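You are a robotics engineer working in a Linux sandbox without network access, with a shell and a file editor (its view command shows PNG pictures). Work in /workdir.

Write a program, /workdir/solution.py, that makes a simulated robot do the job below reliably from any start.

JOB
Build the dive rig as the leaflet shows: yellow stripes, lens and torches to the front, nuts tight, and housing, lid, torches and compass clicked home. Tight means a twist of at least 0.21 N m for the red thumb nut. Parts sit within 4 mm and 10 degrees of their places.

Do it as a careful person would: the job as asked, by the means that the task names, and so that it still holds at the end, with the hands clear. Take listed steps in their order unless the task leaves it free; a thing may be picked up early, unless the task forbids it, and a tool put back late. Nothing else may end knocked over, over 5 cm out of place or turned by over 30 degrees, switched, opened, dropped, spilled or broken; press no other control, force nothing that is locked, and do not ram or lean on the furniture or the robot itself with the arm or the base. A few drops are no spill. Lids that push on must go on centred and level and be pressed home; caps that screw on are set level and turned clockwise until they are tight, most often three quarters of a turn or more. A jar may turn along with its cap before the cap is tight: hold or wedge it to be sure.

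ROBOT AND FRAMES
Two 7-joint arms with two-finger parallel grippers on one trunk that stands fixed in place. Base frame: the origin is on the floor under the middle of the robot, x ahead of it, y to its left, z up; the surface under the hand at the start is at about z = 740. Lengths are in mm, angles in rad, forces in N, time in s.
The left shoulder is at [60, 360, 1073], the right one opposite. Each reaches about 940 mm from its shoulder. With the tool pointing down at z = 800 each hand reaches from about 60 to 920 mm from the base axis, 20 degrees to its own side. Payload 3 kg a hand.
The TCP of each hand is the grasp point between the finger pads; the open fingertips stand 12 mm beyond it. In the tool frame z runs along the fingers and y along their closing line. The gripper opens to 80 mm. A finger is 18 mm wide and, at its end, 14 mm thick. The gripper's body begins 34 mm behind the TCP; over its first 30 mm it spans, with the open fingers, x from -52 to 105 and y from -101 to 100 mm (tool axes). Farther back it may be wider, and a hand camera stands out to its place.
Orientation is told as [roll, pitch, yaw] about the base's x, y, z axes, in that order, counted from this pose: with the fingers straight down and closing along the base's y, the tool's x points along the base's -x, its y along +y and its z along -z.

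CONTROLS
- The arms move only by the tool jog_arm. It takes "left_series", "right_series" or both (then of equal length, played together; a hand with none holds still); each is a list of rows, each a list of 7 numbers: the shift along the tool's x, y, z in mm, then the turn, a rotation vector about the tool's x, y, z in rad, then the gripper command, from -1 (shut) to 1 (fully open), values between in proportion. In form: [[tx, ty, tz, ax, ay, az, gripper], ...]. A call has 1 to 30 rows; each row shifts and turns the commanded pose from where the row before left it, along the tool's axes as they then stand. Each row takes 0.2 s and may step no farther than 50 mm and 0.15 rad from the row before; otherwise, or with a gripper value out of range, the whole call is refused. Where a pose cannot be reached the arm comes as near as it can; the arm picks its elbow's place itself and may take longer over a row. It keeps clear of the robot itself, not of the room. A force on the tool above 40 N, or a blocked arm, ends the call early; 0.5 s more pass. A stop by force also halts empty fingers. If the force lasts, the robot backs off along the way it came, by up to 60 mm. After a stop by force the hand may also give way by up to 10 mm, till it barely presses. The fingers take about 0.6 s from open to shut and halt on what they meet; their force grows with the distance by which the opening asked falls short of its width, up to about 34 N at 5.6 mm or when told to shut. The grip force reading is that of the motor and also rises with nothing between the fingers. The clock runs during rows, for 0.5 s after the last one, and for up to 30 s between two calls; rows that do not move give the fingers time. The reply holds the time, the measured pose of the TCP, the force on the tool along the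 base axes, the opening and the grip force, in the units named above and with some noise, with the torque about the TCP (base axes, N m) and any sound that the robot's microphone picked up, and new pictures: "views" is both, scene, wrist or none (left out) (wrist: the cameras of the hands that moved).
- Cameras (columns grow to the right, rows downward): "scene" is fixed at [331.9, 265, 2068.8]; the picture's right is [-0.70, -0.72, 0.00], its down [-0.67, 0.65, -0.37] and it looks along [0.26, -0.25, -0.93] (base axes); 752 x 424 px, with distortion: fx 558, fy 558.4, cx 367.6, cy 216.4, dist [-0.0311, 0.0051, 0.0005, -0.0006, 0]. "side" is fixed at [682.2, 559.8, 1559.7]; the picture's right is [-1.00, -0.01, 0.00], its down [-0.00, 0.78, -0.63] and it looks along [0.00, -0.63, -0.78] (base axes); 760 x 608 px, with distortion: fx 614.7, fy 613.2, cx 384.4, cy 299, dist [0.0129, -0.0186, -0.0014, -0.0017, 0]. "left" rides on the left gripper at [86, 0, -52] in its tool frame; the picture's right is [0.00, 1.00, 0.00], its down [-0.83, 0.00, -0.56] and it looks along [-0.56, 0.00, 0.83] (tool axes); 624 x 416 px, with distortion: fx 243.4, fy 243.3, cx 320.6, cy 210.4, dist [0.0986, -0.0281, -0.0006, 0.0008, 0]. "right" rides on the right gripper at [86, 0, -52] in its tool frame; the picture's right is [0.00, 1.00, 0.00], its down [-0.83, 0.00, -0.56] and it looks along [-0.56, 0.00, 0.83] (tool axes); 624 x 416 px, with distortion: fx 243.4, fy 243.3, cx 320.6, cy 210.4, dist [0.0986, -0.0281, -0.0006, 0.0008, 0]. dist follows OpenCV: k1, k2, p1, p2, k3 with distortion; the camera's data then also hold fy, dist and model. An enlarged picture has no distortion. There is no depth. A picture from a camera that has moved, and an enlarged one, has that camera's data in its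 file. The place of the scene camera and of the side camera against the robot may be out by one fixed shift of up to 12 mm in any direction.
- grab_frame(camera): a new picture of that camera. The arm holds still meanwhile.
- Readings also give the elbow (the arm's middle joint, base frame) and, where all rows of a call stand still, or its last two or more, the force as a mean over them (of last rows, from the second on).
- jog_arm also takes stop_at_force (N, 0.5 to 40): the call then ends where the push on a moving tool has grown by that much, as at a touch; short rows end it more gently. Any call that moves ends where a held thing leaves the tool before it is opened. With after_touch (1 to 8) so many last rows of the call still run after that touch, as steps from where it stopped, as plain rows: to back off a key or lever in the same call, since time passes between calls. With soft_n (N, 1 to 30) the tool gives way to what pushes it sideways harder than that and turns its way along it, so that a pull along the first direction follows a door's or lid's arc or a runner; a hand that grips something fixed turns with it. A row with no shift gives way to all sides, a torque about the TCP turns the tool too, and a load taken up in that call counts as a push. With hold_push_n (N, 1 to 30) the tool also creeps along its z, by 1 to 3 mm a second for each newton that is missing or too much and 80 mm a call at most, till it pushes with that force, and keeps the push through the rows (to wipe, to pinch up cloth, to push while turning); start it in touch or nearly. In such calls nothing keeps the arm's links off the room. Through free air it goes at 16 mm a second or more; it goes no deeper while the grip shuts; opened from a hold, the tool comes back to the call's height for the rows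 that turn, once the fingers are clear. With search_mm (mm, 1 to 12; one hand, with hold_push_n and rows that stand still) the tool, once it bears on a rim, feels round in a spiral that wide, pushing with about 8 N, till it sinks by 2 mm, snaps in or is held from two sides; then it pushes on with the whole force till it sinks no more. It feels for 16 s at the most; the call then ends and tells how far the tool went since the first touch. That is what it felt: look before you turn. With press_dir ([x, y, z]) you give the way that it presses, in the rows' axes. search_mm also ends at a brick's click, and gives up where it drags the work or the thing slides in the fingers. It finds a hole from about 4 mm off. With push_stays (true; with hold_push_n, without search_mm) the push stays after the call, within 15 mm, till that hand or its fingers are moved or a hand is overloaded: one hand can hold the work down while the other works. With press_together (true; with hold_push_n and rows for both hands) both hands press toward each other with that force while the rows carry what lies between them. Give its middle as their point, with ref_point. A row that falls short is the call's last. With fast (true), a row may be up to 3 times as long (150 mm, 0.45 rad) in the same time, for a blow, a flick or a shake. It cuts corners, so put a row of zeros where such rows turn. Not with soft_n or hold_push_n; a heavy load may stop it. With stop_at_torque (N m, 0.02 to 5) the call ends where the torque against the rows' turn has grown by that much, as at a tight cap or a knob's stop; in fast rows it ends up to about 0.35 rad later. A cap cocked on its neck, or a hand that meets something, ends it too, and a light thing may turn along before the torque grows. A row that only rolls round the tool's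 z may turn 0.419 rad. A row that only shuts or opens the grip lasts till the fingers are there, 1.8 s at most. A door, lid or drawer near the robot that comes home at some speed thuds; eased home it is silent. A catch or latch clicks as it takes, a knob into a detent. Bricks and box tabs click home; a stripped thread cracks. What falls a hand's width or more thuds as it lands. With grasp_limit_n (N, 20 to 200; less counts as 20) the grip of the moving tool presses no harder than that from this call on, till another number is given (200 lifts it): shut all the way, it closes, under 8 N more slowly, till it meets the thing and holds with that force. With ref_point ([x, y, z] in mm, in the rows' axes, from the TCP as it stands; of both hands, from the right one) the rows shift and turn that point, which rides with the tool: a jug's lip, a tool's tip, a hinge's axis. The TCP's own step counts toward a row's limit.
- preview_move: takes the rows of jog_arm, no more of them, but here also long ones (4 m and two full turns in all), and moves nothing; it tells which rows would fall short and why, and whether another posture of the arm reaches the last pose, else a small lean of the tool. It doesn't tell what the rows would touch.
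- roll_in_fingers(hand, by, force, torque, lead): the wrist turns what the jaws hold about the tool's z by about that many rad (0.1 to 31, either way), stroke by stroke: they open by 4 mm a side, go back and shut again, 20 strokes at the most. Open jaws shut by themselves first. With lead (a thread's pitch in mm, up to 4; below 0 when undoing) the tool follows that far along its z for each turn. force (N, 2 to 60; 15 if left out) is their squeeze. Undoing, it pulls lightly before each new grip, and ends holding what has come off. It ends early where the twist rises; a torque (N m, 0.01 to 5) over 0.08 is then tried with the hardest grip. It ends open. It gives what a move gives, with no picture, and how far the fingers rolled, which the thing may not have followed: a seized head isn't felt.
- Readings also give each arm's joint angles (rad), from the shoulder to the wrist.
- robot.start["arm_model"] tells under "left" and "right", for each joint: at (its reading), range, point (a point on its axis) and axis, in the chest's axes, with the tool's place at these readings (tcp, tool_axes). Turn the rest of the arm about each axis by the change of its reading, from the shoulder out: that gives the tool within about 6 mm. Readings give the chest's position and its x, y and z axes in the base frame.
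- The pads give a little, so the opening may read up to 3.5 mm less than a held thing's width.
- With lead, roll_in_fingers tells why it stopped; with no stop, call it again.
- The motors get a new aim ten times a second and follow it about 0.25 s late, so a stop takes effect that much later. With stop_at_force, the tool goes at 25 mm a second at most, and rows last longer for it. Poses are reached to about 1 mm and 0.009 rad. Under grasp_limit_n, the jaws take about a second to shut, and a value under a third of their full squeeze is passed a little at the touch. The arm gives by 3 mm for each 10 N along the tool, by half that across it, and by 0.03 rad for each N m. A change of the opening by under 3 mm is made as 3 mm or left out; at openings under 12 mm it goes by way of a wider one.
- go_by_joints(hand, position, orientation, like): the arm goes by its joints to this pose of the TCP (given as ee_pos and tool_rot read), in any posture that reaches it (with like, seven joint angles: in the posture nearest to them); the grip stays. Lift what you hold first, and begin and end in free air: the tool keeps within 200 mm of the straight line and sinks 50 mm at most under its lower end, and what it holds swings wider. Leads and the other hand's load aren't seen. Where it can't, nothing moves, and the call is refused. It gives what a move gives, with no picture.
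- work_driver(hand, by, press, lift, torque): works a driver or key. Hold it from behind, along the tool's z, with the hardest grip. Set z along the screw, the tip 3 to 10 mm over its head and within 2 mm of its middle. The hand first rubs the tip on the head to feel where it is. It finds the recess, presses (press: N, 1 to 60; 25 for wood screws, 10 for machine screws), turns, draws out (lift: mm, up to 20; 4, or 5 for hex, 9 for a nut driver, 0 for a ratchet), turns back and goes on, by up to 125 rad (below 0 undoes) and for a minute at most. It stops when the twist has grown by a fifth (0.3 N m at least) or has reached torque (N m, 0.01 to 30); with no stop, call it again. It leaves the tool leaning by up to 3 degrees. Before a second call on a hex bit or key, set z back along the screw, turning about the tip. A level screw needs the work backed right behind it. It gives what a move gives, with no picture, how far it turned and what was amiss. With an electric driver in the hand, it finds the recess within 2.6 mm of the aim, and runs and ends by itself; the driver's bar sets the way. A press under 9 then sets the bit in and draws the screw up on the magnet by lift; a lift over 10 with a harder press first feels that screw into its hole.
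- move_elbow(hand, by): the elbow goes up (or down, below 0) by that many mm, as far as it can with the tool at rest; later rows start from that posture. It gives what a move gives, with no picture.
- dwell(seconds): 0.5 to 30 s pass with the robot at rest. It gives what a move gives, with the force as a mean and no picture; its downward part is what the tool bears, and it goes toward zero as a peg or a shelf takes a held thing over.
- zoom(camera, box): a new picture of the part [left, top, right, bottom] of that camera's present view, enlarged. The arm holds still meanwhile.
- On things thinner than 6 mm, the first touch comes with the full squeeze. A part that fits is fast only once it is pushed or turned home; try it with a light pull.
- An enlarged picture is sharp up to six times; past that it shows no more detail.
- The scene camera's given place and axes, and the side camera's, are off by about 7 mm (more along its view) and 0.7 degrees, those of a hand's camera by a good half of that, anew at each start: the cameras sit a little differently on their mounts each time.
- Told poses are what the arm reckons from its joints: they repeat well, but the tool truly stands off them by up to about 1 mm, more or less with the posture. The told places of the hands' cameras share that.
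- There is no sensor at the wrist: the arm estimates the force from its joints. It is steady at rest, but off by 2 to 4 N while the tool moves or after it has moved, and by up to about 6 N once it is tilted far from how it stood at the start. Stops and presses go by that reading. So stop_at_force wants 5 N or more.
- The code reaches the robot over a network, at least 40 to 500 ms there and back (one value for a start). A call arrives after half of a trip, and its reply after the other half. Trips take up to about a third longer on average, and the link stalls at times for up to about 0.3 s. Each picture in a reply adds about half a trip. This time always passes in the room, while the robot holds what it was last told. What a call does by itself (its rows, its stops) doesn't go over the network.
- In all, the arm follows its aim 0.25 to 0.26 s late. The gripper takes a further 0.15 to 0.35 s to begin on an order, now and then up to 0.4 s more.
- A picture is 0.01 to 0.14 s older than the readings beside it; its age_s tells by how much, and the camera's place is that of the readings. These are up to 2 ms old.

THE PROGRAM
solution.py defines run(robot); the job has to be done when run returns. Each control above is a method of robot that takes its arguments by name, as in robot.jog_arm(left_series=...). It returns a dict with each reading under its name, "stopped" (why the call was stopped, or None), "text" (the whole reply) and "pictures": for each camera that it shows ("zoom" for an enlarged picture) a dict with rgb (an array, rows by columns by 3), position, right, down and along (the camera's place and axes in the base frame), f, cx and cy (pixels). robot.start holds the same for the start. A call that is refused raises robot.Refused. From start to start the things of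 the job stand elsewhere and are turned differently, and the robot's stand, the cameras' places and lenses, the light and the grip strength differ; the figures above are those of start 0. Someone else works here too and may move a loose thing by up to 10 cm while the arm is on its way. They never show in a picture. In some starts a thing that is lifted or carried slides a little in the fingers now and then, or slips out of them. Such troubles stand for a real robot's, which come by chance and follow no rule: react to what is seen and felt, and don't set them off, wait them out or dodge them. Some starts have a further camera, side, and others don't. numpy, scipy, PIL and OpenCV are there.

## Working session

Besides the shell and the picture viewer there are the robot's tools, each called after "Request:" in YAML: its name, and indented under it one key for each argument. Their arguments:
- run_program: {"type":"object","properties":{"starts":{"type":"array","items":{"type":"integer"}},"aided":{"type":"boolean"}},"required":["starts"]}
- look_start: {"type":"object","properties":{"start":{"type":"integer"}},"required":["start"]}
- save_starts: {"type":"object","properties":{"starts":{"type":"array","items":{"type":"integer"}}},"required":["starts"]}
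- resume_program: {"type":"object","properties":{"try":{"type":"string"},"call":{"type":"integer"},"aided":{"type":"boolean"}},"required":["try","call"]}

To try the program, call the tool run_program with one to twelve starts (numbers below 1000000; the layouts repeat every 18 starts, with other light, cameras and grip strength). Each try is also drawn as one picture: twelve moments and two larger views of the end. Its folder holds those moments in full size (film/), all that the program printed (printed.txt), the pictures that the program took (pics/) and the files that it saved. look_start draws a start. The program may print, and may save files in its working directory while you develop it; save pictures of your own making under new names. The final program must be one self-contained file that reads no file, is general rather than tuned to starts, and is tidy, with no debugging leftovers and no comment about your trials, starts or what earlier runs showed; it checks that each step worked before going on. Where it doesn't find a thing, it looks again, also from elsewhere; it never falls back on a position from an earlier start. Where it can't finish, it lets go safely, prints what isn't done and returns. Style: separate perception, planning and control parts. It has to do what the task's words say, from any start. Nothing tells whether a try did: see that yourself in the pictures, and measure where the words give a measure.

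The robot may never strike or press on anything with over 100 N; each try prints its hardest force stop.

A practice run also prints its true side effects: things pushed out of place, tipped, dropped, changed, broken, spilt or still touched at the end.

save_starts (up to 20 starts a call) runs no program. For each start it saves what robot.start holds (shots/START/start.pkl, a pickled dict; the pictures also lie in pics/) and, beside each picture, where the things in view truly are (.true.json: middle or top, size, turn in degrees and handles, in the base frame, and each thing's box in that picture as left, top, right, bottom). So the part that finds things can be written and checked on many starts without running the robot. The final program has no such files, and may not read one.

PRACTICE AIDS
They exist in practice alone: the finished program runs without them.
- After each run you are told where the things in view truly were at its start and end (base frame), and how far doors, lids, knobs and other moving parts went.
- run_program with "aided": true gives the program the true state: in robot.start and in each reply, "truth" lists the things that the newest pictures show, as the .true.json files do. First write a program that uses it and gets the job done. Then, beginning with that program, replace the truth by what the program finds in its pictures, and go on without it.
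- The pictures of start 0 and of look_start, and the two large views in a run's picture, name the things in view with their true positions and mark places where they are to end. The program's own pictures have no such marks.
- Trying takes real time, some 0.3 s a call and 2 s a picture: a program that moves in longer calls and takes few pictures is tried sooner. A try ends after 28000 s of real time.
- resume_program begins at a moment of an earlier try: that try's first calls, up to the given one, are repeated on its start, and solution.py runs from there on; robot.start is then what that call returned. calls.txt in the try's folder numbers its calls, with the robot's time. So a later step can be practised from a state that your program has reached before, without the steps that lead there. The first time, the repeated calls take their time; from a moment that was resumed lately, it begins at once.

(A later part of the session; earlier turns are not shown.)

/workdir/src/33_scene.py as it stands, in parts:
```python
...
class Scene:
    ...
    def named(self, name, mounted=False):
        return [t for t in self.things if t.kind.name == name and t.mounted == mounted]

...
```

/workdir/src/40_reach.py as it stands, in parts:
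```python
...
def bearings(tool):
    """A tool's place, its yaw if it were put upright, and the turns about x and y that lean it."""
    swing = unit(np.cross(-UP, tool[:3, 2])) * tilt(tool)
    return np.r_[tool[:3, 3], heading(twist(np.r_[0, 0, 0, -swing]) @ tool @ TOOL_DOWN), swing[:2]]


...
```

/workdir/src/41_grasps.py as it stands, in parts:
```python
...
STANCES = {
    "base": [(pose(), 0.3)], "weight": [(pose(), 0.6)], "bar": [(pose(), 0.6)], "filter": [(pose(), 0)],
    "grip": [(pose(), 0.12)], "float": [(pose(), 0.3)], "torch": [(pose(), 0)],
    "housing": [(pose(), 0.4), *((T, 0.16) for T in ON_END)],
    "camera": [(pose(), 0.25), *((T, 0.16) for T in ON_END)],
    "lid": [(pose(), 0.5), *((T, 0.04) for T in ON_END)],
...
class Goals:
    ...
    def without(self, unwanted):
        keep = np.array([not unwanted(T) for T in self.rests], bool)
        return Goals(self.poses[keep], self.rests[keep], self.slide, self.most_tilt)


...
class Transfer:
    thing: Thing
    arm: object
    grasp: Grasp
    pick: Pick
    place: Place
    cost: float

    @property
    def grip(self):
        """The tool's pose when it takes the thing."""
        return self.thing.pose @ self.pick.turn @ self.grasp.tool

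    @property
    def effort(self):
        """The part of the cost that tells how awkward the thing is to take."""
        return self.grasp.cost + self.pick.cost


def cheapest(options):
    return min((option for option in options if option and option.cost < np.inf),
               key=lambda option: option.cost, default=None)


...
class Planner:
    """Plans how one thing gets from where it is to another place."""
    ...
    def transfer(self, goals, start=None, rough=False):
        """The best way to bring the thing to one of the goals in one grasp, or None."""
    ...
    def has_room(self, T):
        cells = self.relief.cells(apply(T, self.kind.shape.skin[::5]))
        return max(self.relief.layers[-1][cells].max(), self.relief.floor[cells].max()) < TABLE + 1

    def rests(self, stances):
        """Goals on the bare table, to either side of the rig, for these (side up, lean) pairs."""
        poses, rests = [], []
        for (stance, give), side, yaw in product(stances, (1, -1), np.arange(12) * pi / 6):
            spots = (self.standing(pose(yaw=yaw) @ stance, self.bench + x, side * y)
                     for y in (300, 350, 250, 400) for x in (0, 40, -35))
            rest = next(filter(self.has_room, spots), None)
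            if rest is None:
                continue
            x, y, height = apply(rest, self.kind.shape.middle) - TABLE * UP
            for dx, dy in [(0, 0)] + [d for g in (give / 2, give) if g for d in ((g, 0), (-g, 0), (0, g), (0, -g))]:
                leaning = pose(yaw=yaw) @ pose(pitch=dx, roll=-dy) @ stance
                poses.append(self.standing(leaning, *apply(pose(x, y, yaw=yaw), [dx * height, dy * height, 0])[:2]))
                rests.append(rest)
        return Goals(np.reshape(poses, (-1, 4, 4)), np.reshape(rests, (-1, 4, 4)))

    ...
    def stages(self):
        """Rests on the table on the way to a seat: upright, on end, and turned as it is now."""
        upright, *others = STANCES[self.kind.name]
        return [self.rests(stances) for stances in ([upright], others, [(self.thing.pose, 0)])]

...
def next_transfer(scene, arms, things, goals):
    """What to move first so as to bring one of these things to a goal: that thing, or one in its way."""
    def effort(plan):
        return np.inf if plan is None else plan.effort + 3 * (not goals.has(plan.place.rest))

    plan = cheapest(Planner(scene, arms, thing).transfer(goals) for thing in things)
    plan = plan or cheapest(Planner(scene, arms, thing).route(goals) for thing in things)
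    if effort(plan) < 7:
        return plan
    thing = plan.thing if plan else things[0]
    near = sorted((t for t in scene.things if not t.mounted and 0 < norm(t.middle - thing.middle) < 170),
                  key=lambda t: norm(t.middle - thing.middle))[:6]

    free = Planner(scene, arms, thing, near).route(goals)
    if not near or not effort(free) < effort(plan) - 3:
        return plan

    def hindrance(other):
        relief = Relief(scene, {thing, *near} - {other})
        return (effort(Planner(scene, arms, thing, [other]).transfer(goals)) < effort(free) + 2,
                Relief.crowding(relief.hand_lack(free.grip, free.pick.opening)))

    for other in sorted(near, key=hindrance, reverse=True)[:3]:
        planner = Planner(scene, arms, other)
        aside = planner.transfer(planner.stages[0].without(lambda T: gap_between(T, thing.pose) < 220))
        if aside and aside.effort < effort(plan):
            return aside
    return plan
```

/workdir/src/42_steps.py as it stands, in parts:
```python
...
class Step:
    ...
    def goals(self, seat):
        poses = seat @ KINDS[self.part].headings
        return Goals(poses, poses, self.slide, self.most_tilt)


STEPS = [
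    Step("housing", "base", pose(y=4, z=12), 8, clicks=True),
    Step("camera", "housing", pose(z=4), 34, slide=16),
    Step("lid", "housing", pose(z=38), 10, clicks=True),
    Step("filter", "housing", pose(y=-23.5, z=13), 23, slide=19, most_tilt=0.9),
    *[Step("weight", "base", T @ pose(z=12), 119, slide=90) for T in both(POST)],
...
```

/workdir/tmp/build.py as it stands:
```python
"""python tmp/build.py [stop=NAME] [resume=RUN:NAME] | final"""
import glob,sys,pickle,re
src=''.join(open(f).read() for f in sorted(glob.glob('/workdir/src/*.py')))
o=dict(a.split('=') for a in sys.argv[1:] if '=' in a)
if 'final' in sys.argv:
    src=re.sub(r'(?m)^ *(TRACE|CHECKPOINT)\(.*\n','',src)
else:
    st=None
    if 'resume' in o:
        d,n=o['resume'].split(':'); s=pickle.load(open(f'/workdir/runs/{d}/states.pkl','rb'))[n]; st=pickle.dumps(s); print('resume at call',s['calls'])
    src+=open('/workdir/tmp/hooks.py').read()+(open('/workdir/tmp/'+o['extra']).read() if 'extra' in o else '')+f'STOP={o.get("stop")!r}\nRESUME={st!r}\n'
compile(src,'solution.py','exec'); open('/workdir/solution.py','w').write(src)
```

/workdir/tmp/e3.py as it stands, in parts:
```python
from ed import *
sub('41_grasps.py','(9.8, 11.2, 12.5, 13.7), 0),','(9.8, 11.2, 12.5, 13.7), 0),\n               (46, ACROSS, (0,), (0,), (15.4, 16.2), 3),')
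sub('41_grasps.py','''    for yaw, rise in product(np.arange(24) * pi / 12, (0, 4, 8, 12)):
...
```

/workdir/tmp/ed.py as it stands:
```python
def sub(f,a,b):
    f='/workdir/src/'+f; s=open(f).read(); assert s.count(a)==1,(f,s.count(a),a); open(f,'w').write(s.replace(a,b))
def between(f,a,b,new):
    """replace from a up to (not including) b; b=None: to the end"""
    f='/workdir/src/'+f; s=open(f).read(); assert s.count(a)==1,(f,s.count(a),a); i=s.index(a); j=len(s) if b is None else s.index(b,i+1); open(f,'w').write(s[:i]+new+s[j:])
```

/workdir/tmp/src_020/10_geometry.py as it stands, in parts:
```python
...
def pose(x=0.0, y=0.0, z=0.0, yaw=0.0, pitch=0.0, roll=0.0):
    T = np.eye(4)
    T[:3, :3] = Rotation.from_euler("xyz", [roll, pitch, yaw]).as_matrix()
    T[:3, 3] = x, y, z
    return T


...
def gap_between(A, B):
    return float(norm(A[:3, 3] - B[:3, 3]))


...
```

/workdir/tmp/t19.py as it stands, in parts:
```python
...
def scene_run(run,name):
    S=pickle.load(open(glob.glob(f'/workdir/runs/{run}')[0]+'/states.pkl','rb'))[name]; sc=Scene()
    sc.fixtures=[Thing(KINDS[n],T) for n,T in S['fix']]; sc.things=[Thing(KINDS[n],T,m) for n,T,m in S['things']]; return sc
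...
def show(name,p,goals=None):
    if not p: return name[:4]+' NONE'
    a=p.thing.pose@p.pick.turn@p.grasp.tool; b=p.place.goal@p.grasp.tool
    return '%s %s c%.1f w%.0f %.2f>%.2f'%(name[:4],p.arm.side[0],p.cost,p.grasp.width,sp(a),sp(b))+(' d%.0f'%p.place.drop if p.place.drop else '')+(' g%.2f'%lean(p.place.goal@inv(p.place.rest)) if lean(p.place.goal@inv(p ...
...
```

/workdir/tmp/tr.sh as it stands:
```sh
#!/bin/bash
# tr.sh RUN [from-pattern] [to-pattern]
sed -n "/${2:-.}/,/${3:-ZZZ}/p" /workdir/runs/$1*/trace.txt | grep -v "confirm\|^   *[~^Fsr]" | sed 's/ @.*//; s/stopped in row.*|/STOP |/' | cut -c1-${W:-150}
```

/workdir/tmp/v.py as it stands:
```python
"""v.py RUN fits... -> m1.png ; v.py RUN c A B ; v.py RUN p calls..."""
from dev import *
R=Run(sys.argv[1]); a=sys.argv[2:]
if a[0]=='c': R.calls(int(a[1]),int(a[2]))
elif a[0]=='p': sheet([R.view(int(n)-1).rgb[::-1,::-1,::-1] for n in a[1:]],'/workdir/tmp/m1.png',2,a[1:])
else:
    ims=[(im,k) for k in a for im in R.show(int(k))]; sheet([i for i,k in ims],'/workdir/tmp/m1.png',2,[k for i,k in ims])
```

```bash
cd /workdir/tmp; cat > t38.py <<'E'
from t19 import *
np.set_printoptions(precision=3,suppress=True,linewidth=200)
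def upto(run,name):
    sc=scene_run(run,'base'); base=sc.named('base')[0]; base.pose=sc.bench; base.mounted=True
    for step in STEPS:
        goal=sc.named(step.carrier,True)[0].pose@step.seat; t=sc.named(step.part)[0]
        if step.part==name: return sc,t,step.goals(goal)
        t.pose=goal; t.mounted=True
for run,name in(('020_start13','filter'),('020_start12','camera')):
    sc,t,g=upto(run,name); near=[o for o in sc.things if not o.mounted and 0<norm(o.middle-t.middle)<170]
    for w in [[],near]+[[o] for o in near]:
        t0=time.time(); p=Planner(sc,arms,t,w).transfer(g); print([o.kind.name for o in w],show(name,p),p and (round(p.effort,1),round(p.place.cost,1),bearings(p.grip),p.pick.opening),'%.1fs'%(time.time()-t0))
    for o in near:
        P=Planner(sc,arms,o); p=P.transfer(P.stages[0].without(lambda T: gap_between(T, t.pose) < 220)); print('   aside',show(o.kind.name,p),p and p.effort,len(P.stages[0].poses))
E
python t38.py
```

```text
[] filt l c11.0 w44 0.31>0.31 d1 (np.float64(9.1), np.float64(1.9), array([621.705, 273.451, 780.295,   3.138,  -0.001,  -0.314]), 60) 2.4s
['grip', 'grip', 'weight'] filt l c2.0 w4 0.21>0.21 d19 (np.float64(0.4), np.float64(1.6), array([633.489, 274.141, 787.89 ,   1.568,  -0.209,   0.001]), 20) 0.3s
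['grip'] filt l c2.7 w4 0.24>0.24 d19 (np.float64(1.0), np.float64(1.7), array([633.489, 274.245, 787.866,   1.568,  -0.24 ,   0.001]), 20) 0.5s
['grip'] filt l c3.2 w4 0.37>0.37 d18 (np.float64(1.4), np.float64(1.8), array([633.482, 272.131, 789.723,  -1.574,   0.375,  -0.001]), 20) 0.6s
['weight'] filt l c11.0 w44 0.31>0.31 d1 (np.float64(9.1), np.float64(1.9), array([621.705, 273.451, 780.295,   3.138,  -0.001,  -0.314]), 60) 1.3s
   aside grip NONE None 216
   aside grip NONE None 216
   aside weig r c3.2 w46 0.52>0.52 T 2.459200418780761 216
[] came l c11.7 w64 0.52>0.52 d12 (np.float64(4.0), np.float64(7.7), array([832.603, 310.551, 787.038,  -1.488,   0.522,   0.043]), 80) 11.3s
['grip', 'grip', 'weight'] came l c3.1 w26 0.31>0.31 d15 (np.float64(0.4), np.float64(2.1), array([831.134, 315.196, 784.336,  -3.059,   0.026,  -0.313]), 42) 1.4s
['grip'] came l c11.7 w64 0.52>0.52 d12 (np.float64(4.0), np.float64(7.7), array([832.603, 310.551, 787.038,  -1.488,   0.522,   0.043]), 80) 1.8s
['grip'] came l c3.1 w26 0.31>0.31 d15 (np.float64(0.4), np.float64(2.1), array([831.134, 315.196, 784.336,  -3.059,   0.026,  -0.313]), 42) 1.4s
['weight'] came l c11.7 w64 0.52>0.52 d12 (np.float64(4.0), np.float64(7.7), array([832.603, 310.551, 787.038,  -1.488,   0.522,   0.043]), 80) 1.8s
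   aside grip l c0.7 w29 -0.21>-0.21 T 0.2513274122871838 216
   aside grip l c0.7 w29 -0.21>-0.21 T 0.2513274122871838 216
   aside weig l c0.6 w46 -0.10>-0.10 T 0.4256637061435935 216
```

```bash
cd /workdir/tmp; cat > e4.py <<'E'
from ed import *
between('41_grasps.py','''
    @property
    def effort(self):''','''

def cheapest''','')
sub('41_grasps.py','plan.effort + 3','plan.cost + 4')
sub('41_grasps.py','planner.transfer(planner.stages[0].without(lambda T: gap_between(T, thing.pose) < 220))','planner.transfer(planner.rests(STANCES[other.kind.name][:1], clear_of=[thing]))')
sub('41_grasps.py','aside.effort < effort(plan)','aside.cost < effort(plan) - 3')
sub('41_grasps.py','def rests(self, stances):','def rests(self, stances, clear_of=()):')
sub('41_grasps.py','''            rest = next(filter(self.has_room, spots), None)
''','''            rest = next((T for T in spots if self.has_room(T) and all(gap_between(T, t.pose) > 170 for t in clear_of)), None)
''')
E
python e4.py; (python t19.py 020_start13 & python t19.py 020_start12; wait); cd ..; python tmp/build.py
```

```text
020_start13 56s base l c5.7 w48 0.24>0.24 T | hous l c4.3 w38 0.38>0.37 | came l c3.2 w26 0.31>0.31 d15 | lid l c5.7 w38 0.38>0.37 | grip l c1.1 w29 0.37>0.37 T | filt l c2.7 w4 0.24>0.24 d19 | weig l c4.0 w46 0.00>0.00 d78 | weig l c8.8 w46 0.00>0.00 d72 | grip l c0.2 w29 0.00>0.00 | grip l c1.8 w29 0.37>0.37 d1 | bar r c4.7 w36 0.04>0.00 | nut r c1.2 w30 0.00>0.00 | nut r c1.3 w30 0.00>0.00 | comp r c1.9 w30 0.00>0.00 | floa r c0.5 w36 0.00>0.00 | floa r c2.9 w36 -0.24>-0.24 | torc r c1.1 w30 0.00>0.00 | torc r c0.4 w30 0.10>0.10
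020_start12 78s base l c5.6 w48 0.24>0.24 T | grip l c0.7 w29 -0.21>-0.21 T | hous l c4.0 w38 0.37>0.37 | grip l c1.1 w29 0.31>0.31 T | came l c3.1 w26 0.31>0.31 d15 | lid l c5.7 w38 0.37>0.37 | filt l c2.0 w4 0.21>0.21 d19 | weig l c3.9 w46 0.00>0.00 d78 | weig l c4.9 w46 0.00>0.00 d78 | grip l c1.0 w29 0.24>0.24 d1 | grip l c1.4 w29 0.21>0.21 d1 | bar r c4.4 w36 0.04>0.00 | nut r c1.2 w30 0.00>0.00 | nut r c2.1 w30 0.00>0.00 | comp l c2.3 w30 0.00>0.00 | floa r c0.6 w36 0.00>0.00 | floa r c0.2 w36 0.00>0.00 | torc r c1.3 w30 -0.10>-0.10 | torc r c0.8 w30 0.10>0.10
```

Request:
run_program:
  starts: [30,31,23,28,20,21,24,25]

```text
start 30: the program ran to its end; ended at 1221 s after 621 calls; force stops 0; side effects: none; picture: runs/023_start30/film.png
truly, at the start (base frame, mm): blue rig base middle [715.0, 86.0, 805.0], turned -89.0 degrees; steel trim weight middle [603.0, 245.0, 746.0], turned 23.0 degrees; black hand grip middle [829.0, 449.0, 786.0], turned -90.0 degrees; steel trim weight middle [749.0, 345.0, 750.0], turned -23.0 degrees; black hand grip middle [821.0, 371.0, 786.0], turned -3.0 degrees; white rig camera middle [833.0, 316.0, 766.0], turned -174.0 degrees; orange slide filter middle [636.0, 332.0, 766.0], turned -90.0 degrees; blue top bar middle [723.0, -257.0, 771.0], turned 0.0 degrees; yellow float middle [741.0, -107.0, 766.0], turned -90.0 degrees; yellow float middle [741.0, -175.0, 766.0], turned -90.0 degrees; open-top rig housing middle [750.0, 444.0, 763.0], turned -90.0 degrees; teal housing lid middle [625.0, 445.0, 752.0], turned -90.0 degrees; red thumb nut middle [665.0, -101.0, 752.0], turned -75.0 degrees; red thumb nut middle [673.0, -175.0, 752.0], turned -90.0 degrees; black dive torch middle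 [819.0, -113.0, 779.0], turned -90.0 degrees; black dive torch middle [819.0, -181.0, 779.0], turned -90.0 degrees
truly, at the end (base frame, mm): blue rig base middle [469.0, 1.0, 805.0], turned -89.0 degrees; steel trim weight middle [471.0, -91.0, 758.0], turned -36.0 degrees; black hand grip middle [471.0, -91.0, 806.0], turned 90.0 degrees; steel trim weight middle [467.0, 93.0, 758.0], turned -7.0 degrees; black hand grip middle [467.0, 93.0, 806.0], turned -1.0 degrees; white rig camera middle [474.0, 2.0, 778.0], turned -89.0 degrees; orange slide filter middle [450.0, 0.0, 785.0], turned 92.0 degrees; blue top bar middle [469.0, 1.0, 865.0], turned -89.0 degrees; yellow float middle [468.0, 47.0, 878.0], turned -43.0 degrees; yellow float middle [470.0, -44.0, 878.0], turned -89.0 degrees; open-top rig housing middle [468.0, 1.0, 771.0], turned -89.0 degrees; teal housing lid middle [473.0, 1.0, 798.0], turned 91.0 degrees; red thumb nut middle [471.0, -91.0, 864.0], turned 130.0 degrees; red thumb nut middle [467.0, 93.0, 864.0], turned -138.0 degrees; black dive torch middle [472.0, -133.0, 879.0], turned -88.0 degrees; black dive torch middle [466.0, 135.0, 879.0], turned -89.0 degrees
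not done []
calls 621 t 1221.1 cpu 151

start 31: the program ran to its end; ended at 1110 s after 632 calls; force stops 1, the hardest at 42 N; side effects: none; picture: runs/023_start31/film.png
truly, at the start (base frame, mm): blue rig base middle [685.0, 10.0, 805.0], turned -1.0 degrees; steel trim weight middle [830.0, 362.0, 750.0], turned 44.0 degrees; black hand grip middle [686.0, 300.0, 786.0], turned 95.0 degrees; steel trim weight middle [648.0, 176.0, 746.0], turned 123.0 degrees; black hand grip middle [717.0, 241.0, 786.0], turned 121.0 degrees; white rig camera middle [685.0, 385.0, 766.0], turned -90.0 degrees; orange slide filter middle [635.0, 273.0, 766.0], turned -90.0 degrees; blue top bar middle [723.0, -307.0, 771.0], turned 0.0 degrees; yellow float middle [843.0, -79.0, 762.0], turned 82.0 degrees; yellow float middle [735.0, -145.0, 766.0], turned 55.0 degrees; open-top rig housing middle [748.0, 385.0, 763.0], turned -90.0 degrees; teal housing lid middle [623.0, 385.0, 752.0], turned -90.0 degrees; red thumb nut middle [673.0, -157.0, 752.0], turned -90.0 degrees; red thumb nut middle [673.0, -225.0, 752.0], turned -90.0 degrees; black dive torch middle [819.0, -163.0, 779.0], turned -90.0 degrees; black dive torch middle [819.0, -231.0, 779.0], turned -90.0 degrees
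truly, at the end (base frame, mm): blue rig base middle [471.0, 6.0, 805.0], turned -90.0 degrees; steel trim weight middle [471.0, -87.0, 758.0], turned 12.0 degrees; black hand grip middle [472.0, -86.0, 806.0], turned -85.0 degrees; steel trim weight middle [472.0, 98.0, 758.0], turned 73.0 degrees; black hand grip middle [471.0, 97.0, 806.0], turned 120.0 degrees; white rig camera middle [474.0, 7.0, 778.0], turned -90.0 degrees; orange slide filter middle [453.0, 6.0, 785.0], turned 90.0 degrees; blue top bar middle [472.0, 5.0, 865.0], turned -90.0 degrees; yellow float middle [843.0, -79.0, 762.0], turned 82.0 degrees; yellow float middle [735.0, -145.0, 766.0], turned 55.0 degrees; open-top rig housing middle [471.0, 6.0, 771.0], turned -90.0 degrees; teal housing lid middle [475.0, 6.0, 798.0], turned -90.0 degrees; red thumb nut middle [673.0, -157.0, 752.0], turned -90.0 degrees; red thumb nut middle [471.0, 98.0, 870.0], turned -99.0 degrees; black dive torch middle [819.0, -163.0, 779.0], turned -90.0 degrees; black dive torch middle [819.0, -231.0, 779.0], turned -90.0 degrees
Trying again: the left arm did not get through (stopped in row 5 (left hand): the held thing left the tool; the commanded pose is now the measured one).
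Trying again: the left arm did not get through (stopped in row 6 (left hand): the held thing left the tool; the commanded pose is now the measured one).
Trying again: the lid does not go in.
Trying again: the right arm did not get through (stopped in row 10 (right hand): the held thing left the tool; the commanded pose is now the measured one).
Trying again: the left arm did not get through (stopped in row 10 (left hand): the held thing left the tool; the commanded pose is now the measured one).
Trying again: the nut does not get tight.
Trying again: the fingers do not get round the nut.
Trying again: the fingers do not get round the nut.
Trying again: the fingers do not get round the nut.
Trying again: the fingers do not get round the nut.
Trying again: the fingers do not get round the nut.
GAVE UP the fingers do not get round the nut
not done ['nut', 'nut', 'compass', 'float', 'float', 'torch', 'torch']
calls 632 t 1110.1 cpu 150

start 23: the program ran to its end; ended at 1103 s after 595 calls; force stops 0; side effects: none; picture: runs/023_start23/film.png
truly, at the start (base frame, mm): blue rig base middle [694.0, 55.0, 805.0], turned -20.0 degrees; steel trim weight middle [834.0, 271.0, 750.0], turned -90.0 degrees; black hand grip middle [760.0, 275.0, 786.0], turned -54.0 degrees; steel trim weight middle [841.0, 190.0, 746.0], turned 56.0 degrees; black hand grip middle [640.0, 174.0, 782.0], turned -70.0 degrees; white rig camera middle [696.0, 387.0, 766.0], turned -90.0 degrees; orange slide filter middle [646.0, 275.0, 766.0], turned -90.0 degrees; blue top bar middle [727.0, -313.0, 771.0], turned 3.0 degrees; yellow float middle [624.0, -72.0, 762.0], turned -63.0 degrees; yellow float middle [727.0, -190.0, 766.0], turned -110.0 degrees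; open-top rig housing middle [759.0, 387.0, 763.0], turned -90.0 degrees; teal housing lid middle [634.0, 387.0, 752.0], turned -90.0 degrees; red thumb nut middle [670.0, -166.0, 752.0], turned -87.0 degrees; red thumb nut middle [673.0, -234.0, 752.0], turned -87.0 degrees; black dive torch middle [816.0, -165.0, 779.0], turned -87.0 degrees; black dive torch middle [819.0, -233.0, 779.0], turned -87.0 degrees
truly, at the end (base frame, mm): blue rig base middle [481.0, 0.0, 805.0], turned -89.0 degrees; steel trim weight middle [482.0, -91.0, 758.0], turned -105.0 degrees; black hand grip middle [483.0, -92.0, 806.0], turned -53.0 degrees; steel trim weight middle [481.0, 93.0, 758.0], turned 132.0 degrees; black hand grip middle [481.0, 93.0, 806.0], turned -70.0 degrees; white rig camera middle [485.0, 1.0, 778.0], turned -91.0 degrees; orange slide filter middle [462.0, 0.0, 785.0], turned 91.0 degrees; blue top bar middle [482.0, 0.0, 865.0], turned -89.0 degrees; yellow float middle [481.0, 46.0, 878.0], turned -63.0 degrees; yellow float middle [483.0, -45.0, 878.0], turned -108.0 degrees; open-top rig housing middle [481.0, 0.0, 771.0], turned -90.0 degrees; teal housing lid middle [485.0, 0.0, 798.0], turned 90.0 degrees; red thumb nut middle [482.0, -92.0, 864.0], turned -15.0 degrees; red thumb nut middle [481.0, 92.0, 864.0], turned -138.0 degrees; black dive torch middle [484.0, -134.0, 879.0], turned -89.0 degrees; black dive torch middle [479.0, 134.0, 879.0], turned -89.0 degrees
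not done []
calls 595 t 1102.7 cpu 114

start 28: the program ran to its end; ended at 1210 s after 666 calls; force stops 0; side effects: none; picture: runs/023_start28/film.png
truly, at the start (base frame, mm): blue rig base middle [673.0, -14.0, 805.0], turned -175.0 degrees; steel trim weight middle [647.0, 216.0, 750.0], turned 83.0 degrees; black hand grip middle [766.0, 146.0, 782.0], turned -94.0 degrees; steel trim weight middle [725.0, 239.0, 750.0], turned -7.0 degrees; black hand grip middle [777.0, 285.0, 786.0], turned -90.0 degrees; white rig camera middle [635.0, 335.0, 766.0], turned -90.0 degrees; orange slide filter middle [585.0, 223.0, 766.0], turned -90.0 degrees; blue top bar middle [673.0, -357.0, 771.0], turned 0.0 degrees; yellow float middle [782.0, -134.0, 762.0], turned 9.0 degrees; yellow float middle [571.0, -122.0, 762.0], turned 77.0 degrees; open-top rig housing middle [698.0, 335.0, 763.0], turned -90.0 degrees; teal housing lid middle [573.0, 335.0, 752.0], turned -90.0 degrees; red thumb nut middle [623.0, -207.0, 752.0], turned -90.0 degrees; red thumb nut middle [623.0, -275.0, 752.0], turned -90.0 degrees; black dive torch middle [769.0, -213.0, 779.0], turned -90.0 degrees; black dive torch middle [769.0, -281.0, 779.0], turned -90.0 degrees
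truly, at the end (base frame, mm): blue rig base middle [415.0, 2.0, 805.0], turned -87.0 degrees; steel trim weight middle [411.0, 94.0, 758.0], turned 26.0 degrees; black hand grip middle [411.0, 94.0, 806.0], turned -91.0 degrees; steel trim weight middle [420.0, -91.0, 758.0], turned -4.0 degrees; black hand grip middle [421.0, -91.0, 806.0], turned -87.0 degrees; white rig camera middle [419.0, 2.0, 778.0], turned -88.0 degrees; orange slide filter middle [396.0, 1.0, 785.0], turned 93.0 degrees; blue top bar middle [415.0, 1.0, 865.0], turned -88.0 degrees; yellow float middle [413.0, 47.0, 878.0], turned 71.0 degrees; yellow float middle [417.0, -45.0, 878.0], turned -101.0 degrees; open-top rig housing middle [415.0, 1.0, 771.0], turned -87.0 degrees; teal housing lid middle [419.0, 2.0, 798.0], turned 93.0 degrees; red thumb nut middle [420.0, -90.0, 864.0], turned 152.0 degrees; red thumb nut middle [411.0, 93.0, 864.0], turned -142.0 degrees; black dive torch middle [421.0, -132.0, 879.0], turned -88.0 degrees; black dive torch middle [410.0, 135.0, 879.0], turned -88.0 degrees
Trying again: the nut is not between the fingers.
Trying again: the right arm did not get through (stopped in row 26 (right hand): the held thing left the tool; the commanded pose is now the measured one).
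not done []
calls 666 t 1209.5 cpu 114

start 20: the program ran to its end; ended at 1157 s after 628 calls; force stops 0; side effects: none; picture: runs/023_start20/film.png
truly, at the start (base frame, mm): blue rig base middle [643.0, -13.0, 805.0], turned -135.0 degrees; steel trim weight middle [773.0, 219.0, 750.0], turned -90.0 degrees; black hand grip middle [800.0, 334.0, 786.0], turned -51.0 degrees; steel trim weight middle [684.0, 205.0, 750.0], turned -67.0 degrees; black hand grip middle [681.0, 136.0, 782.0], turned -9.0 degrees; white rig camera middle [641.0, 344.0, 766.0], turned 92.0 degrees; orange slide filter middle [585.0, 223.0, 766.0], turned -90.0 degrees; blue top bar middle [653.0, -399.0, 768.0], turned -9.0 degrees; yellow float middle [691.0, -207.0, 766.0], turned -90.0 degrees; yellow float middle [691.0, -275.0, 766.0], turned -90.0 degrees; open-top rig housing middle [698.0, 335.0, 763.0], turned -90.0 degrees; teal housing lid middle [573.0, 335.0, 752.0], turned -90.0 degrees; red thumb nut middle [623.0, -207.0, 752.0], turned -90.0 degrees; red thumb nut middle [623.0, -275.0, 752.0], turned -90.0 degrees; black dive torch middle [769.0, -213.0, 779.0], turned -90.0 degrees; black dive torch middle [769.0, -281.0, 779.0], turned -90.0 degrees
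truly, at the end (base frame, mm): blue rig base middle [420.0, 2.0, 805.0], turned -90.0 degrees; steel trim weight middle [420.0, -90.0, 758.0], turned 58.0 degrees; black hand grip middle [420.0, -90.0, 806.0], turned -49.0 degrees; steel trim weight middle [420.0, 94.0, 758.0], turned 8.0 degrees; black hand grip middle [421.0, 93.0, 806.0], turned -9.0 degrees; white rig camera middle [425.0, 2.0, 778.0], turned -89.0 degrees; orange slide filter middle [401.0, 1.0, 785.0], turned 91.0 degrees; blue top bar middle [421.0, 1.0, 865.0], turned -90.0 degrees; yellow float middle [421.0, 48.0, 878.0], turned -42.0 degrees; yellow float middle [421.0, -44.0, 878.0], turned -90.0 degrees; open-top rig housing middle [420.0, 2.0, 771.0], turned -90.0 degrees; teal housing lid middle [424.0, 2.0, 798.0], turned 90.0 degrees; red thumb nut middle [420.0, -90.0, 864.0], turned -147.0 degrees; red thumb nut middle [420.0, 94.0, 864.0], turned -79.0 degrees; black dive torch middle [420.0, -132.0, 879.0], turned -91.0 degrees; black dive torch middle [421.0, 135.0, 879.0], turned -90.0 degrees
Trying again: the right arm did not get through (stopped in row 7 (right hand): the held thing left the tool; the commanded pose is now the measured one).
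not done []
calls 628 t 1156.5 cpu 143

start 21: the program ran to its end; ended at 1515 s after 681 calls; force stops 0; side effects: none; picture: runs/023_start21/film.png
truly, at the start (base frame, mm): blue rig base middle [631.0, -19.0, 805.0], turned -4.0 degrees; steel trim weight middle [629.0, 190.0, 750.0], turned -115.0 degrees; black hand grip middle [608.0, 114.0, 782.0], turned 145.0 degrees; steel trim weight middle [775.0, 187.0, 750.0], turned -20.0 degrees; black hand grip middle [757.0, 269.0, 786.0], turned -156.0 degrees; white rig camera middle [626.0, 294.0, 766.0], turned -89.0 degrees; orange slide filter middle [577.0, 182.0, 766.0], turned -89.0 degrees; blue top bar middle [673.0, -407.0, 771.0], turned 0.0 degrees; yellow float middle [567.0, -178.0, 762.0], turned -144.0 degrees; yellow float middle [691.0, -325.0, 766.0], turned -90.0 degrees; open-top rig housing middle [689.0, 295.0, 763.0], turned -89.0 degrees; teal housing lid middle [564.0, 293.0, 752.0], turned -89.0 degrees; red thumb nut middle [623.0, -257.0, 752.0], turned -90.0 degrees; red thumb nut middle [637.0, -339.0, 752.0], turned 105.0 degrees; black dive torch middle [769.0, -263.0, 779.0], turned -90.0 degrees; black dive torch middle [769.0, -331.0, 779.0], turned -90.0 degrees
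truly, at the end (base frame, mm): blue rig base middle [437.0, -1.0, 805.0], turned -84.0 degrees; steel trim weight middle [428.0, 91.0, 758.0], turned 40.0 degrees; black hand grip middle [446.0, -93.0, 806.0], turned 151.0 degrees; steel trim weight middle [446.0, -92.0, 758.0], turned -164.0 degrees; black hand grip middle [427.0, 90.0, 806.0], turned -147.0 degrees; white rig camera middle [440.0, 1.0, 778.0], turned -85.0 degrees; orange slide filter middle [418.0, -3.0, 785.0], turned 96.0 degrees; blue top bar middle [437.0, -1.0, 865.0], turned -84.0 degrees; yellow float middle [442.0, -46.0, 878.0], turned 57.0 degrees; yellow float middle [433.0, 45.0, 878.0], turned -85.0 degrees; open-top rig housing middle [436.0, -1.0, 771.0], turned -84.0 degrees; teal housing lid middle [441.0, 0.0, 798.0], turned -84.0 degrees; red thumb nut middle [446.0, -92.0, 864.0], turned -152.0 degrees; red thumb nut middle [428.0, 91.0, 864.0], turned -132.0 degrees; black dive torch middle [451.0, -134.0, 879.0], turned -84.0 degrees; black dive torch middle [423.0, 132.0, 879.0], turned -84.0 degrees
Trying again: the base did not come up with the hand.
Trying again: the housing has slipped out of the fingers.
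Trying again: the rig is not where it was.
Trying again: the nut did not come up with the hand.
not done []
calls 681 t 1515.1 cpu 160

start 24: the program ran to its end; ended at 1140 s after 592 calls; force stops 0; side effects: none; picture: runs/023_start24/film.png
truly, at the start (base frame, mm): blue rig base middle [717.0, -74.0, 805.0], turned -93.0 degrees; steel trim weight middle [603.0, 93.0, 746.0], turned -44.0 degrees; black hand grip middle [836.0, 270.0, 786.0], turned -33.0 degrees; steel trim weight middle [752.0, 205.0, 750.0], turned 133.0 degrees; black hand grip middle [820.0, 68.0, 782.0], turned 120.0 degrees; white rig camera middle [694.0, 295.0, 766.0], turned -91.0 degrees; orange slide filter middle [643.0, 184.0, 766.0], turned -91.0 degrees; blue top bar middle [723.0, -407.0, 771.0], turned 0.0 degrees; yellow float middle [814.0, -188.0, 762.0], turned -26.0 degrees; yellow float middle [744.0, -301.0, 766.0], turned -154.0 degrees; open-top rig housing middle [757.0, 295.0, 763.0], turned -91.0 degrees; teal housing lid middle [632.0, 296.0, 752.0], turned -91.0 degrees; red thumb nut middle [684.0, -243.0, 752.0], turned 17.0 degrees; red thumb nut middle [673.0, -325.0, 752.0], turned -90.0 degrees; black dive torch middle [819.0, -263.0, 779.0], turned -90.0 degrees; black dive torch middle [819.0, -331.0, 779.0], turned -90.0 degrees
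truly, at the end (base frame, mm): blue rig base middle [481.0, 0.0, 805.0], turned -92.0 degrees; steel trim weight middle [484.0, 92.0, 758.0], turned 70.0 degrees; black hand grip middle [484.0, 93.0, 806.0], turned -35.0 degrees; steel trim weight middle [479.0, -92.0, 758.0], turned 132.0 degrees; black hand grip middle [479.0, -91.0, 806.0], turned 133.0 degrees; white rig camera middle [484.0, -1.0, 778.0], turned -91.0 degrees; orange slide filter middle [461.0, 0.0, 785.0], turned 88.0 degrees; blue top bar middle [482.0, 0.0, 865.0], turned -92.0 degrees; yellow float middle [480.0, -46.0, 878.0], turned -163.0 degrees; yellow float middle [484.0, 46.0, 878.0], turned -155.0 degrees; open-top rig housing middle [480.0, 0.0, 771.0], turned -92.0 degrees; teal housing lid middle [485.0, 0.0, 798.0], turned 89.0 degrees; red thumb nut middle [478.0, -92.0, 864.0], turned -60.0 degrees; red thumb nut middle [484.0, 92.0, 864.0], turned -82.0 degrees; black dive torch middle [486.0, 134.0, 879.0], turned -91.0 degrees; black dive torch middle [478.0, -134.0, 879.0], turned -92.0 degrees
not done []
calls 592 t 1140.1 cpu 135

start 25: the program ran to its end; ended at 1094 s after 609 calls; force stops 0; side effects: none; picture: runs/023_start25/film.png
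truly, at the start (base frame, mm): blue rig base middle [670.0, 39.0, 805.0], turned 23.0 degrees; steel trim weight middle [772.0, 219.0, 750.0], turned -92.0 degrees; black hand grip middle [781.0, 340.0, 786.0], turned -92.0 degrees; steel trim weight middle [706.0, 221.0, 750.0], turned -92.0 degrees; black hand grip middle [634.0, 248.0, 786.0], turned 133.0 degrees; white rig camera middle [639.0, 340.0, 766.0], turned -92.0 degrees; orange slide filter middle [585.0, 230.0, 766.0], turned -92.0 degrees; blue top bar middle [673.0, -357.0, 771.0], turned 0.0 degrees; yellow float middle [685.0, -220.0, 766.0], turned 19.0 degrees; yellow float middle [565.0, -136.0, 762.0], turned -30.0 degrees; open-top rig housing middle [720.0, 315.0, 763.0], turned -89.0 degrees; teal housing lid middle [577.0, 342.0, 752.0], turned -92.0 degrees; red thumb nut middle [623.0, -207.0, 752.0], turned -90.0 degrees; red thumb nut middle [623.0, -275.0, 752.0], turned -90.0 degrees; black dive torch middle [769.0, -213.0, 779.0], turned -90.0 degrees; black dive torch middle [769.0, -281.0, 779.0], turned -90.0 degrees
truly, at the end (base frame, mm): blue rig base middle [422.0, 0.0, 805.0], turned -90.0 degrees; steel trim weight middle [423.0, 92.0, 758.0], turned -47.0 degrees; black hand grip middle [422.0, -91.0, 806.0], turned -93.0 degrees; steel trim weight middle [421.0, -91.0, 758.0], turned -36.0 degrees; black hand grip middle [422.0, 93.0, 806.0], turned 133.0 degrees; white rig camera middle [426.0, 1.0, 778.0], turned -90.0 degrees; orange slide filter middle [403.0, 0.0, 785.0], turned 90.0 degrees; blue top bar middle [422.0, 0.0, 865.0], turned -90.0 degrees; yellow float middle [423.0, 45.0, 878.0], turned 18.0 degrees; yellow float middle [422.0, -47.0, 878.0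], turned -15.0 degrees; open-top rig housing middle [421.0, 0.0, 771.0], turned -91.0 degrees; teal housing lid middle [426.0, 0.0, 798.0], turned 89.0 degrees; red thumb nut middle [421.0, -92.0, 864.0], turned -23.0 degrees; red thumb nut middle [423.0, 92.0, 864.0], turned -126.0 degrees; black dive torch middle [423.0, 134.0, 879.0], turned -90.0 degrees; black dive torch middle [421.0, -134.0, 879.0], turned -90.0 degrees
not done []
calls 609 t 1093.7 cpu 107
```

```bash
cd /workdir; W=190 bash tmp/tr.sh 023_start31 "= 9_nut" | grep -v "suspect" | head -75
```

```text
[369] ===== 9_nut t=698.1 cpu 119
[369] plan nut True 1.30 0.00 w 29.80
[372] take nut right [ 673.14 -225.41  759.94    0.52    0.     -0.  ] 46 [ -2.9 -30.1]
[377] gripped 29.20 [0.6 0.4 0.4]
[379]    ! jog_arm 720.40 STOP | 
[379] TROUBLE the right arm did not get through (stopped in row 10 (right hand): the held thing left the tool; the commanded pose is now the measured one)
[379] ===== T379 t=720.4 cpu 120
[391] fallen nut #435 e0.74 c1.00 n600 in1.0 x=0.041,0.061,0.012,0,0.001
[391] plan nut False 6.50 0.00 w 29.80
[393] elbow [ -42.  -490.  1354.9] [  2. 140.  29.] [ -44.9 -413.9 1378.1]
[396] take nut left [598.36 -73.45 758.28  -1.9   -0.21   0.07] 46 [ -3.5 -22.1]
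[401] gripped 28.90 [ 0.3  0.1 -0.2]
[404] held nut #441 e0.89 c1.00 n130 in1.0 x=-0.4,-0.087,0.55,0,0.019,0
[406]    ! jog_arm 772.60 STOP | 
[406] set down [-0.  -0.5  0.9] -0.30
[409] plan nut True 1.10 0.00 w 29.80
[412] take nut left [473.95 299.28 756.01   0.     0.    -0.  ] 46 [ -3. -44.]
[417] gripped 28.90 [ 0.1  0.2 -0.1]
[419]    ! jog_arm 793.40 STOP | heard: thud
[419] TROUBLE the left arm did not get through (stopped in row 10 (left hand): the held thing left the tool; the commanded pose is now the measured one)
[419] ===== T419 t=793.4 cpu 126
[431] fallen nut #461 e0.81 c1.00 n564 in1.0 x=-0.033,-0.005,0.01,-0,-0.3
[431] plan nut True 0.80 0.00 w 29.80
[434] take nut left [478.82 240.79 756.1   -0.64   0.01   0.01] 46 [ -3.  -43.9]
[439] gripped 28.60 [ 0.2 -0.4 -0.1]
[443] held nut #468 e0.83 c1.00 n206 in1.0 x=-0.18,0.052,0.5,0,-0.006,0
[443] rig #469 e0.71 c0.89 n1564 in1.0 x=-1.2,-1.59,-0.007,-0
[443] miss [-0.94  0.63] [0.008 0.004 0.003] 33.55
[446] held nut #470 e0.81 c1.00 n208 in1.0 x=-0.06,-0.007,0.026,-0.001,-0.002,-0
[446] rig #471 e0.72 c0.91 n1358 in1.0 x=0.1,-0.34,-0.3,-0.002
[446] miss [-0.3   0.16] [-0.001  0.003 -0.006] 20.62
[446] drop 0.00 0.00
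[449]    ! jog_arm 840.10 STOP | 
[449] inserted 7.20 [-0.8 -0.2  1.3] 0.40
[453]    ! jog_arm 847.20  | left hand out of reach, approached as far as the arm can: row 9 (row 9: joint 7 at its end (1 is at the shoulder); short by 0.0 mm and 0.262 rad)
[457] stroke 5 [-0.03  0.16  0.12] [ 2.6 -1.9  0.4] 29.90
[464]    ! jog_arm 864.80  | left hand out of reach, approached as far as the arm can: row 9 (row 9: joint 7 at its end (1 is at the shoulder); short by 0.0 mm and 0.384 rad)
[464] stroke 5 [-0.12  0.13  0.11] [0.8 2.9 0.7] 28.90
[469]    ! jog_arm 869.70  | left hand out of reach, approached as far as the arm can: row 1 (row 1: joint 2, 7 at its end (1 is at the shoulder); short by 1.0 mm and 0.192 rad)
[469] stroke 5 [-0.01  0.15  0.11] [1.8 3.2 1.9] 28.60
[474]    ! jog_arm 875.10  | left hand out of reach, approached as far as the arm can: row 1 (row 1: joint 7 at its end (1 is at the shoulder); short by 0.0 mm and 0.192 rad)
[474] stroke 5 [-0.07  0.3   0.19] [-1.7  0.4  2. ] 28.60
[479]    ! jog_arm 880.70  | left hand out of reach, approached as far as the arm can: row 1 (row 1: joint 7 at its end (1 is at the shoulder); short by 0.0 mm and 0.192 rad)
[479] stroke 5 [-0.03  0.13  0.13] [-1.5  0.9 -0.3] 28.60
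[484]    ! jog_arm 885.90  | left hand out of reach, approached as far as the arm can: row 1 (row 1: joint 2, 7 at its end (1 is at the shoulder); short by 1.0 mm and 0.192 rad)
[484] stroke 5 [0.03 0.23 0.05] [0.  5.6 2. ] 28.60
[489]    ! jog_arm 891.70  | left hand out of reach, approached as far as the arm can: row 1 (row 1: joint 7 at its end (1 is at the shoulder); short by 0.0 mm and 0.192 rad)
[489] stroke 5 [0.04 0.3  0.06] [-0.3  4.8  2.8] 28.60
[494]    ! jog_arm 897.30  | left hand out of reach, approached as far as the arm can: row 1 (row 1: joint 7 at its end (1 is at the shoulder); short by 0.0 mm and 0.192 rad)
[494] stroke 5 [0.02 0.26 0.1 ] [-1.8  2.3  1.2] 28.60
[499]    ! jog_arm 903.10  | left hand out of reach, approached as far as the arm can: row 1 (row 1: joint 7 at its end (1 is at the shoulder); short by 0.0 mm and 0.192 rad)
[499] stroke 5 [-0.05  0.11  0.03] [-4.1  3.   2.7] 28.60
[504] stroke 0.80 [-0.08  0.15  0.12] [-5.   5.   9.2] 28.60
[509]    ! jog_arm 917.70  | left hand out of reach, approached as far as the arm can: row 1 (row 1: joint 7 at its end (1 is at the shoulder); short by 1.0 mm and 0.192 rad)
[509] stroke 5 [0.07 0.33 0.14] [-0.1 -2.   2. ] 28.90
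[514] stroke 0.80 [ 0.06  0.2  -0.1 ] [ 1.8 -0.2  7.1] 28.60
[519]    ! jog_arm 932.20  | left hand out of reach, approached as far as the arm can: row 1 (row 1: joint 7 at its end (1 is at the shoulder); short by 0.0 mm and 0.192 rad)
[519] stroke 5 [0.01 0.3  0.11] [ 5.5 -0.6 -0.6] 28.90
[524] stroke 0.80 [0.34 0.23 0.01] [4.  0.6 7.8] 28.60
[529]    ! jog_arm 947.00  | left hand out of reach, approached as far as the arm can: row 1 (row 1: joint 7 at its end (1 is at the shoulder); short by 0.0 mm and 0.192 rad)
[529] stroke 5 [ 0.26  0.24 -0.02] [ 4.6 -3.6  1.3] 28.90
[534] stroke 0.80 [0.2  0.32 0.01] [4.6 2.4 9.8] 28.60
[539]    ! jog_arm 961.60  | left hand out of reach, approached as far as the arm can: row 1 (row 1: joint 7 at its end (1 is at the shoulder); short by 0.0 mm and 0.192 rad)
[539] stroke 5 [0.18 0.27 0.15] [ 1.7 -0.6  3.8] 28.90
[544] stroke 0.80 [0.03 0.22 0.07] [0.6 1.1 9.7] 28.60
[549]    ! jog_arm 977.00  | left hand out of reach, approached as far as the arm can: row 1 (row 1: joint 7 at its end (1 is at the shoulder); short by 0.0 mm and 0.192 rad)
[549] stroke 5 [-0.03  0.2   0.11] [-1.3 -0.2 -0.3] 28.90
[554] stroke 0.80 [ 0.05  0.39 -0.01] [-3.   5.1  8.7] 28.60
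[554] TROUBLE the nut does not get tight
[554] ===== T554 t=985.4 cpu 132
[560] elbow [ 252.2  475.1 1311. ] [-103. -162.   73.] [ 173.1  355.9 1378.9]
[566] elbow [ 270.  381. 1322.] [-48. -94.  25.] [ 245.   334.  1341.1]
[569] fallen nut #492 e0.76 c0.93 n554 in1.0 x=-0.003,-0.024,0.001,-0.002,-0.002
[572]    ! jog_arm 1019.50 STOP | 
[572] TROUBLE the fingers do not get round the nut
```

```bash
cd /workdir/tmp; python v.py 023_start31 c 566 580 | cut -c1-170;  W=190 bash tr.sh 023_start31 "= 2_lid" "= 3_filter" | grep -v "suspect" | head -60
```

```text
566 move l 1 [0 0 0]  t 1009.2 [588.6, 97.9, 1004.1] [0.002, 0.248, 0.002] F [2.1, -0.3, -1.1] M [-0.03, 0.37, 0.05] w 79.6 
568 jog_ l 6 [ 96.  -89.7  24.8]  t 1011.3 [489.6, 8.2, 1003.8] [0.0, 0.253, 0.002] F [1.9, -1.1, -0.4] M [0.35, 0.23, -0.01] w 79.6 
570 jog_ l 6 [ 6.3 90.  85.7]  t 1015.9 [470.7, 98.3, 919.5] [-0.004, 0.0, -0.005] F [1.4, 1.3, 0.0] M [-0.23, 0.09, 0.09] w 79.6 
571 jog_ l 2 [0. 0. 0.]  t 1017.3 [470.7, 98.4, 919.4] [-0.004, 0.0, -0.005] F [1.4, 1.6, 0.2] M [-0.24, 0.1, 0.09] w 36.4 
572 jog_ l 15 [ 1.2 -6.  45.5] 9.0 t 1019.5 [470.6, 93.9, 889.7] [-0.002, 0.0, -0.005] F [0.8, -1.2, 1.2] M [0.1, 0.23, 0.22] w 36.4 STOP
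573 jog_ l 2 [0. 0. 0.]  t 1020.9 [469.7, 93.6, 889.7] [-0.002, 0.0, -0.005] F [1.7, -0.1, -0.8] M [0.04, 0.33, 0.14] w 44.5 
574 jog_ l 6 [  0.   -0.1 -70. ]  t 1022.7 [469.6, 94.2, 959.9] [-0.002, 0.0, -0.005] F [0.9, -1.0, -1.5] M [0.17, 0.22, -0.01] w 44.5 
575 jog_ l 5 [-29.1 -15.9 -42.8]  t 1024.4 [502.4, 77.5, 999.8] [0.0, 0.25, 0.002] F [2.5, 1.3, -0.4] M [-0.17, 0.47, -0.06] w 44.5 
576 jog_ l 2 [0. 0. 0.]  t 1025.8 [502.5, 77.5, 999.7] [0.0, 0.248, 0.002] F [2.4, 1.5, -0.6] M [-0.22, 0.47, -0.05] w 79.9 
578 jog_ l 6 [ 13.3 110.3  -0.6]  t 1028.3 [489.5, 188.4, 1003.3] [0.002, 0.251, 0.001] F [0.4, -0.8, -0.9] M [0.06, -0.08, 0.01] w 79.9 
580 jog_ l 7 [-96.9 -90.6 -25.2]  t 1030.6 [589.7, 97.7, 1003.2] [0.004, 0.251, 0.0] F [0.9, 1.1, -0.9] M [-0.27, 0.25, 0.17] w 79.9 
[112] ===== 2_lid t=231.5 cpu 64
[112] plan lid True 6.30 0.00 w 38
[115] take lid left [621.77 381.39 760.48   1.58  -0.37  -0.  ] 45 [ -0.9 -29.8]
[120] gripped 37.40 [ 0.2 -0.3 -0.8]
[122]    ! jog_arm 255.70 STOP | 
[122] TROUBLE the left arm did not get through (stopped in row 6 (left hand): the held thing left the tool; the commanded pose is now the measured one)
[122] ===== T122 t=255.7 cpu 67
[134] fallen lid #308 e0.76 c0.98 n1109 in1.0 x=-0.001,0.006,-0.056,0.001,0,0.25
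[134] plan lid True 15.60 0.00 w 38
[137] take lid left [620.27 396.21 761.51   1.44  -0.     0.02] 45 [  0.7 -39. ]
[142] gripped 37.40 [-0.1 -0.4  0.3]
[146] held lid #315 e0.78 c0.99 n430 in1.0 x=0.17,-0.025,0.33,0.007,-0.003,-0.003
[146] rig #316 e0.66 c0.87 n485 in0.8 x=-1.07,0.75,-0.48,0.001
[146] carrier housing #317 e0.70 c0.98 n476 in1.0 x=0.065,0.12,0.16,-0.002
[146] miss [0.19 1.19] [ 0.006 -0.007 -0.005] 69.59
[149] held lid #318 e0.82 c0.99 n430 in1.0 x=0.055,0.066,-0.046,0.004,0.001,-0.001
[149] rig #319 e0.68 c0.90 n352 in0.8 x=0.13,0.17,0.2,0
[149] carrier housing #320 e0.73 c0.85 n304 in1.0 x=0.021,-0.13,-0.061,0.001
[149] miss [-0.41 -0.21] [-0.    -0.002  0.002] 15.70
[149] drop 0.00 0.00
[152] inserted 0.70 [ 0.3 -0.8  6.7] -1.00
[153]    ! jog_arm 315.90 STOP | 
[153] pressed [-0.6  1.1  3.5] 1
[154]    ! jog_arm 319.20 STOP | 
[154] pressed [1.2 0.8 3.1] 1
[158] held lid #321 e0.75 c1.00 n432 in1.0 x=0.19,-0.001,0.18,-0.001,-0.035,0.003
[158] rig #322 e0.70 c0.89 n415 in0.8 x=0.18,0.16,0.033,0.001
[158] carrier housing #323 e0.74 c0.91 n386 in1.0 x=0.064,0.073,0.14,-0
[158] miss [ 0.55 -0.75] [ 0.039 -0.004  0.004] 46.35
[161] held lid #324 e0.81 c0.99 n434 in1.0 x=0.062,-0.007,-0.072,-0.001,0.002,-0
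[161] rig #325 e0.69 c0.89 n449 in0.8 x=-0.11,0.36,0.1,-0.003
[161] carrier housing #326 e0.75 c0.79 n304 in1.0 x=-0.15,0,-0.16,0.001
[161] miss [-0.03  0.55] [-0.003  0.006  0.005] 16.38
[161] drop 0.00 0.00
[164]    ! jog_arm 331.80 STOP | 
[164] inserted 0.90 [ 1.7 -0.1  1.5] -0.70
[165]    ! jog_arm 334.90 STOP | 
[165] pressed [ 0.6 -0.2  4.6] 1
[166]    ! jog_arm 338.20 STOP | 
[166] pressed [0.  2.2 4. ] 1
[170] held lid #327 e0.78 c0.99 n430 in1.0 x=-0.23,-0.004,-0.29,0.003,0.032,0.001
[170] rig #328 e0.69 c0.89 n414 in0.8 x=0.62,0.25,0.042,0.003
[170] carrier housing #329 e0.73 c0.81 n368 in1.0 x=0.19,-0.013,0.13,-0.001
[170] miss [ 0.09 -0.52] [-0.025 -0.004 -0.002] 42.09
[173] held lid #330 e0.83 c0.99 n430 in1.0 x=0.052,-0.001,-0.029,0.001,0.001,-0
[173] rig #331 e0.69 c0.87 n346 in0.8 x=-0.18,-0.28,0.023,-0
[173] carrier housing #332 e0.73 c0.79 n304 in1.0 x=-0.082,0.015,-0.059,-0
[173] miss [0.11 0.09] [-0.004  0.    -0.002] 16.06
[173] drop 0.00 0.00
[176] inserted 0.60 [ 0.3 -0.5  4.8] -0.30
[177]    ! jog_arm 352.80 STOP | 
[177] pressed [0.6 2.2 4.4] 1
[178]    ! jog_arm 355.90 STOP | 
[178] pressed [-0.1  2.   4.8] 1
[179] TROUBLE the lid does not go in
[179] ===== T179 t=357.7 cpu 79
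[182] held lid #333 e0.70 c1.00 n215 in1.0 x=-0.32,-0.042,-0.063,-0,0.036,-0.001
[184] set down [ 0.5  0.2 -0.9] 5.10
[187] plan lid True 3.90 0.00 w 38
[190] take lid left [471.56 299.36 756.58  -1.57   0.37  -0.  ] 54 [ -1.  -30.6]
```

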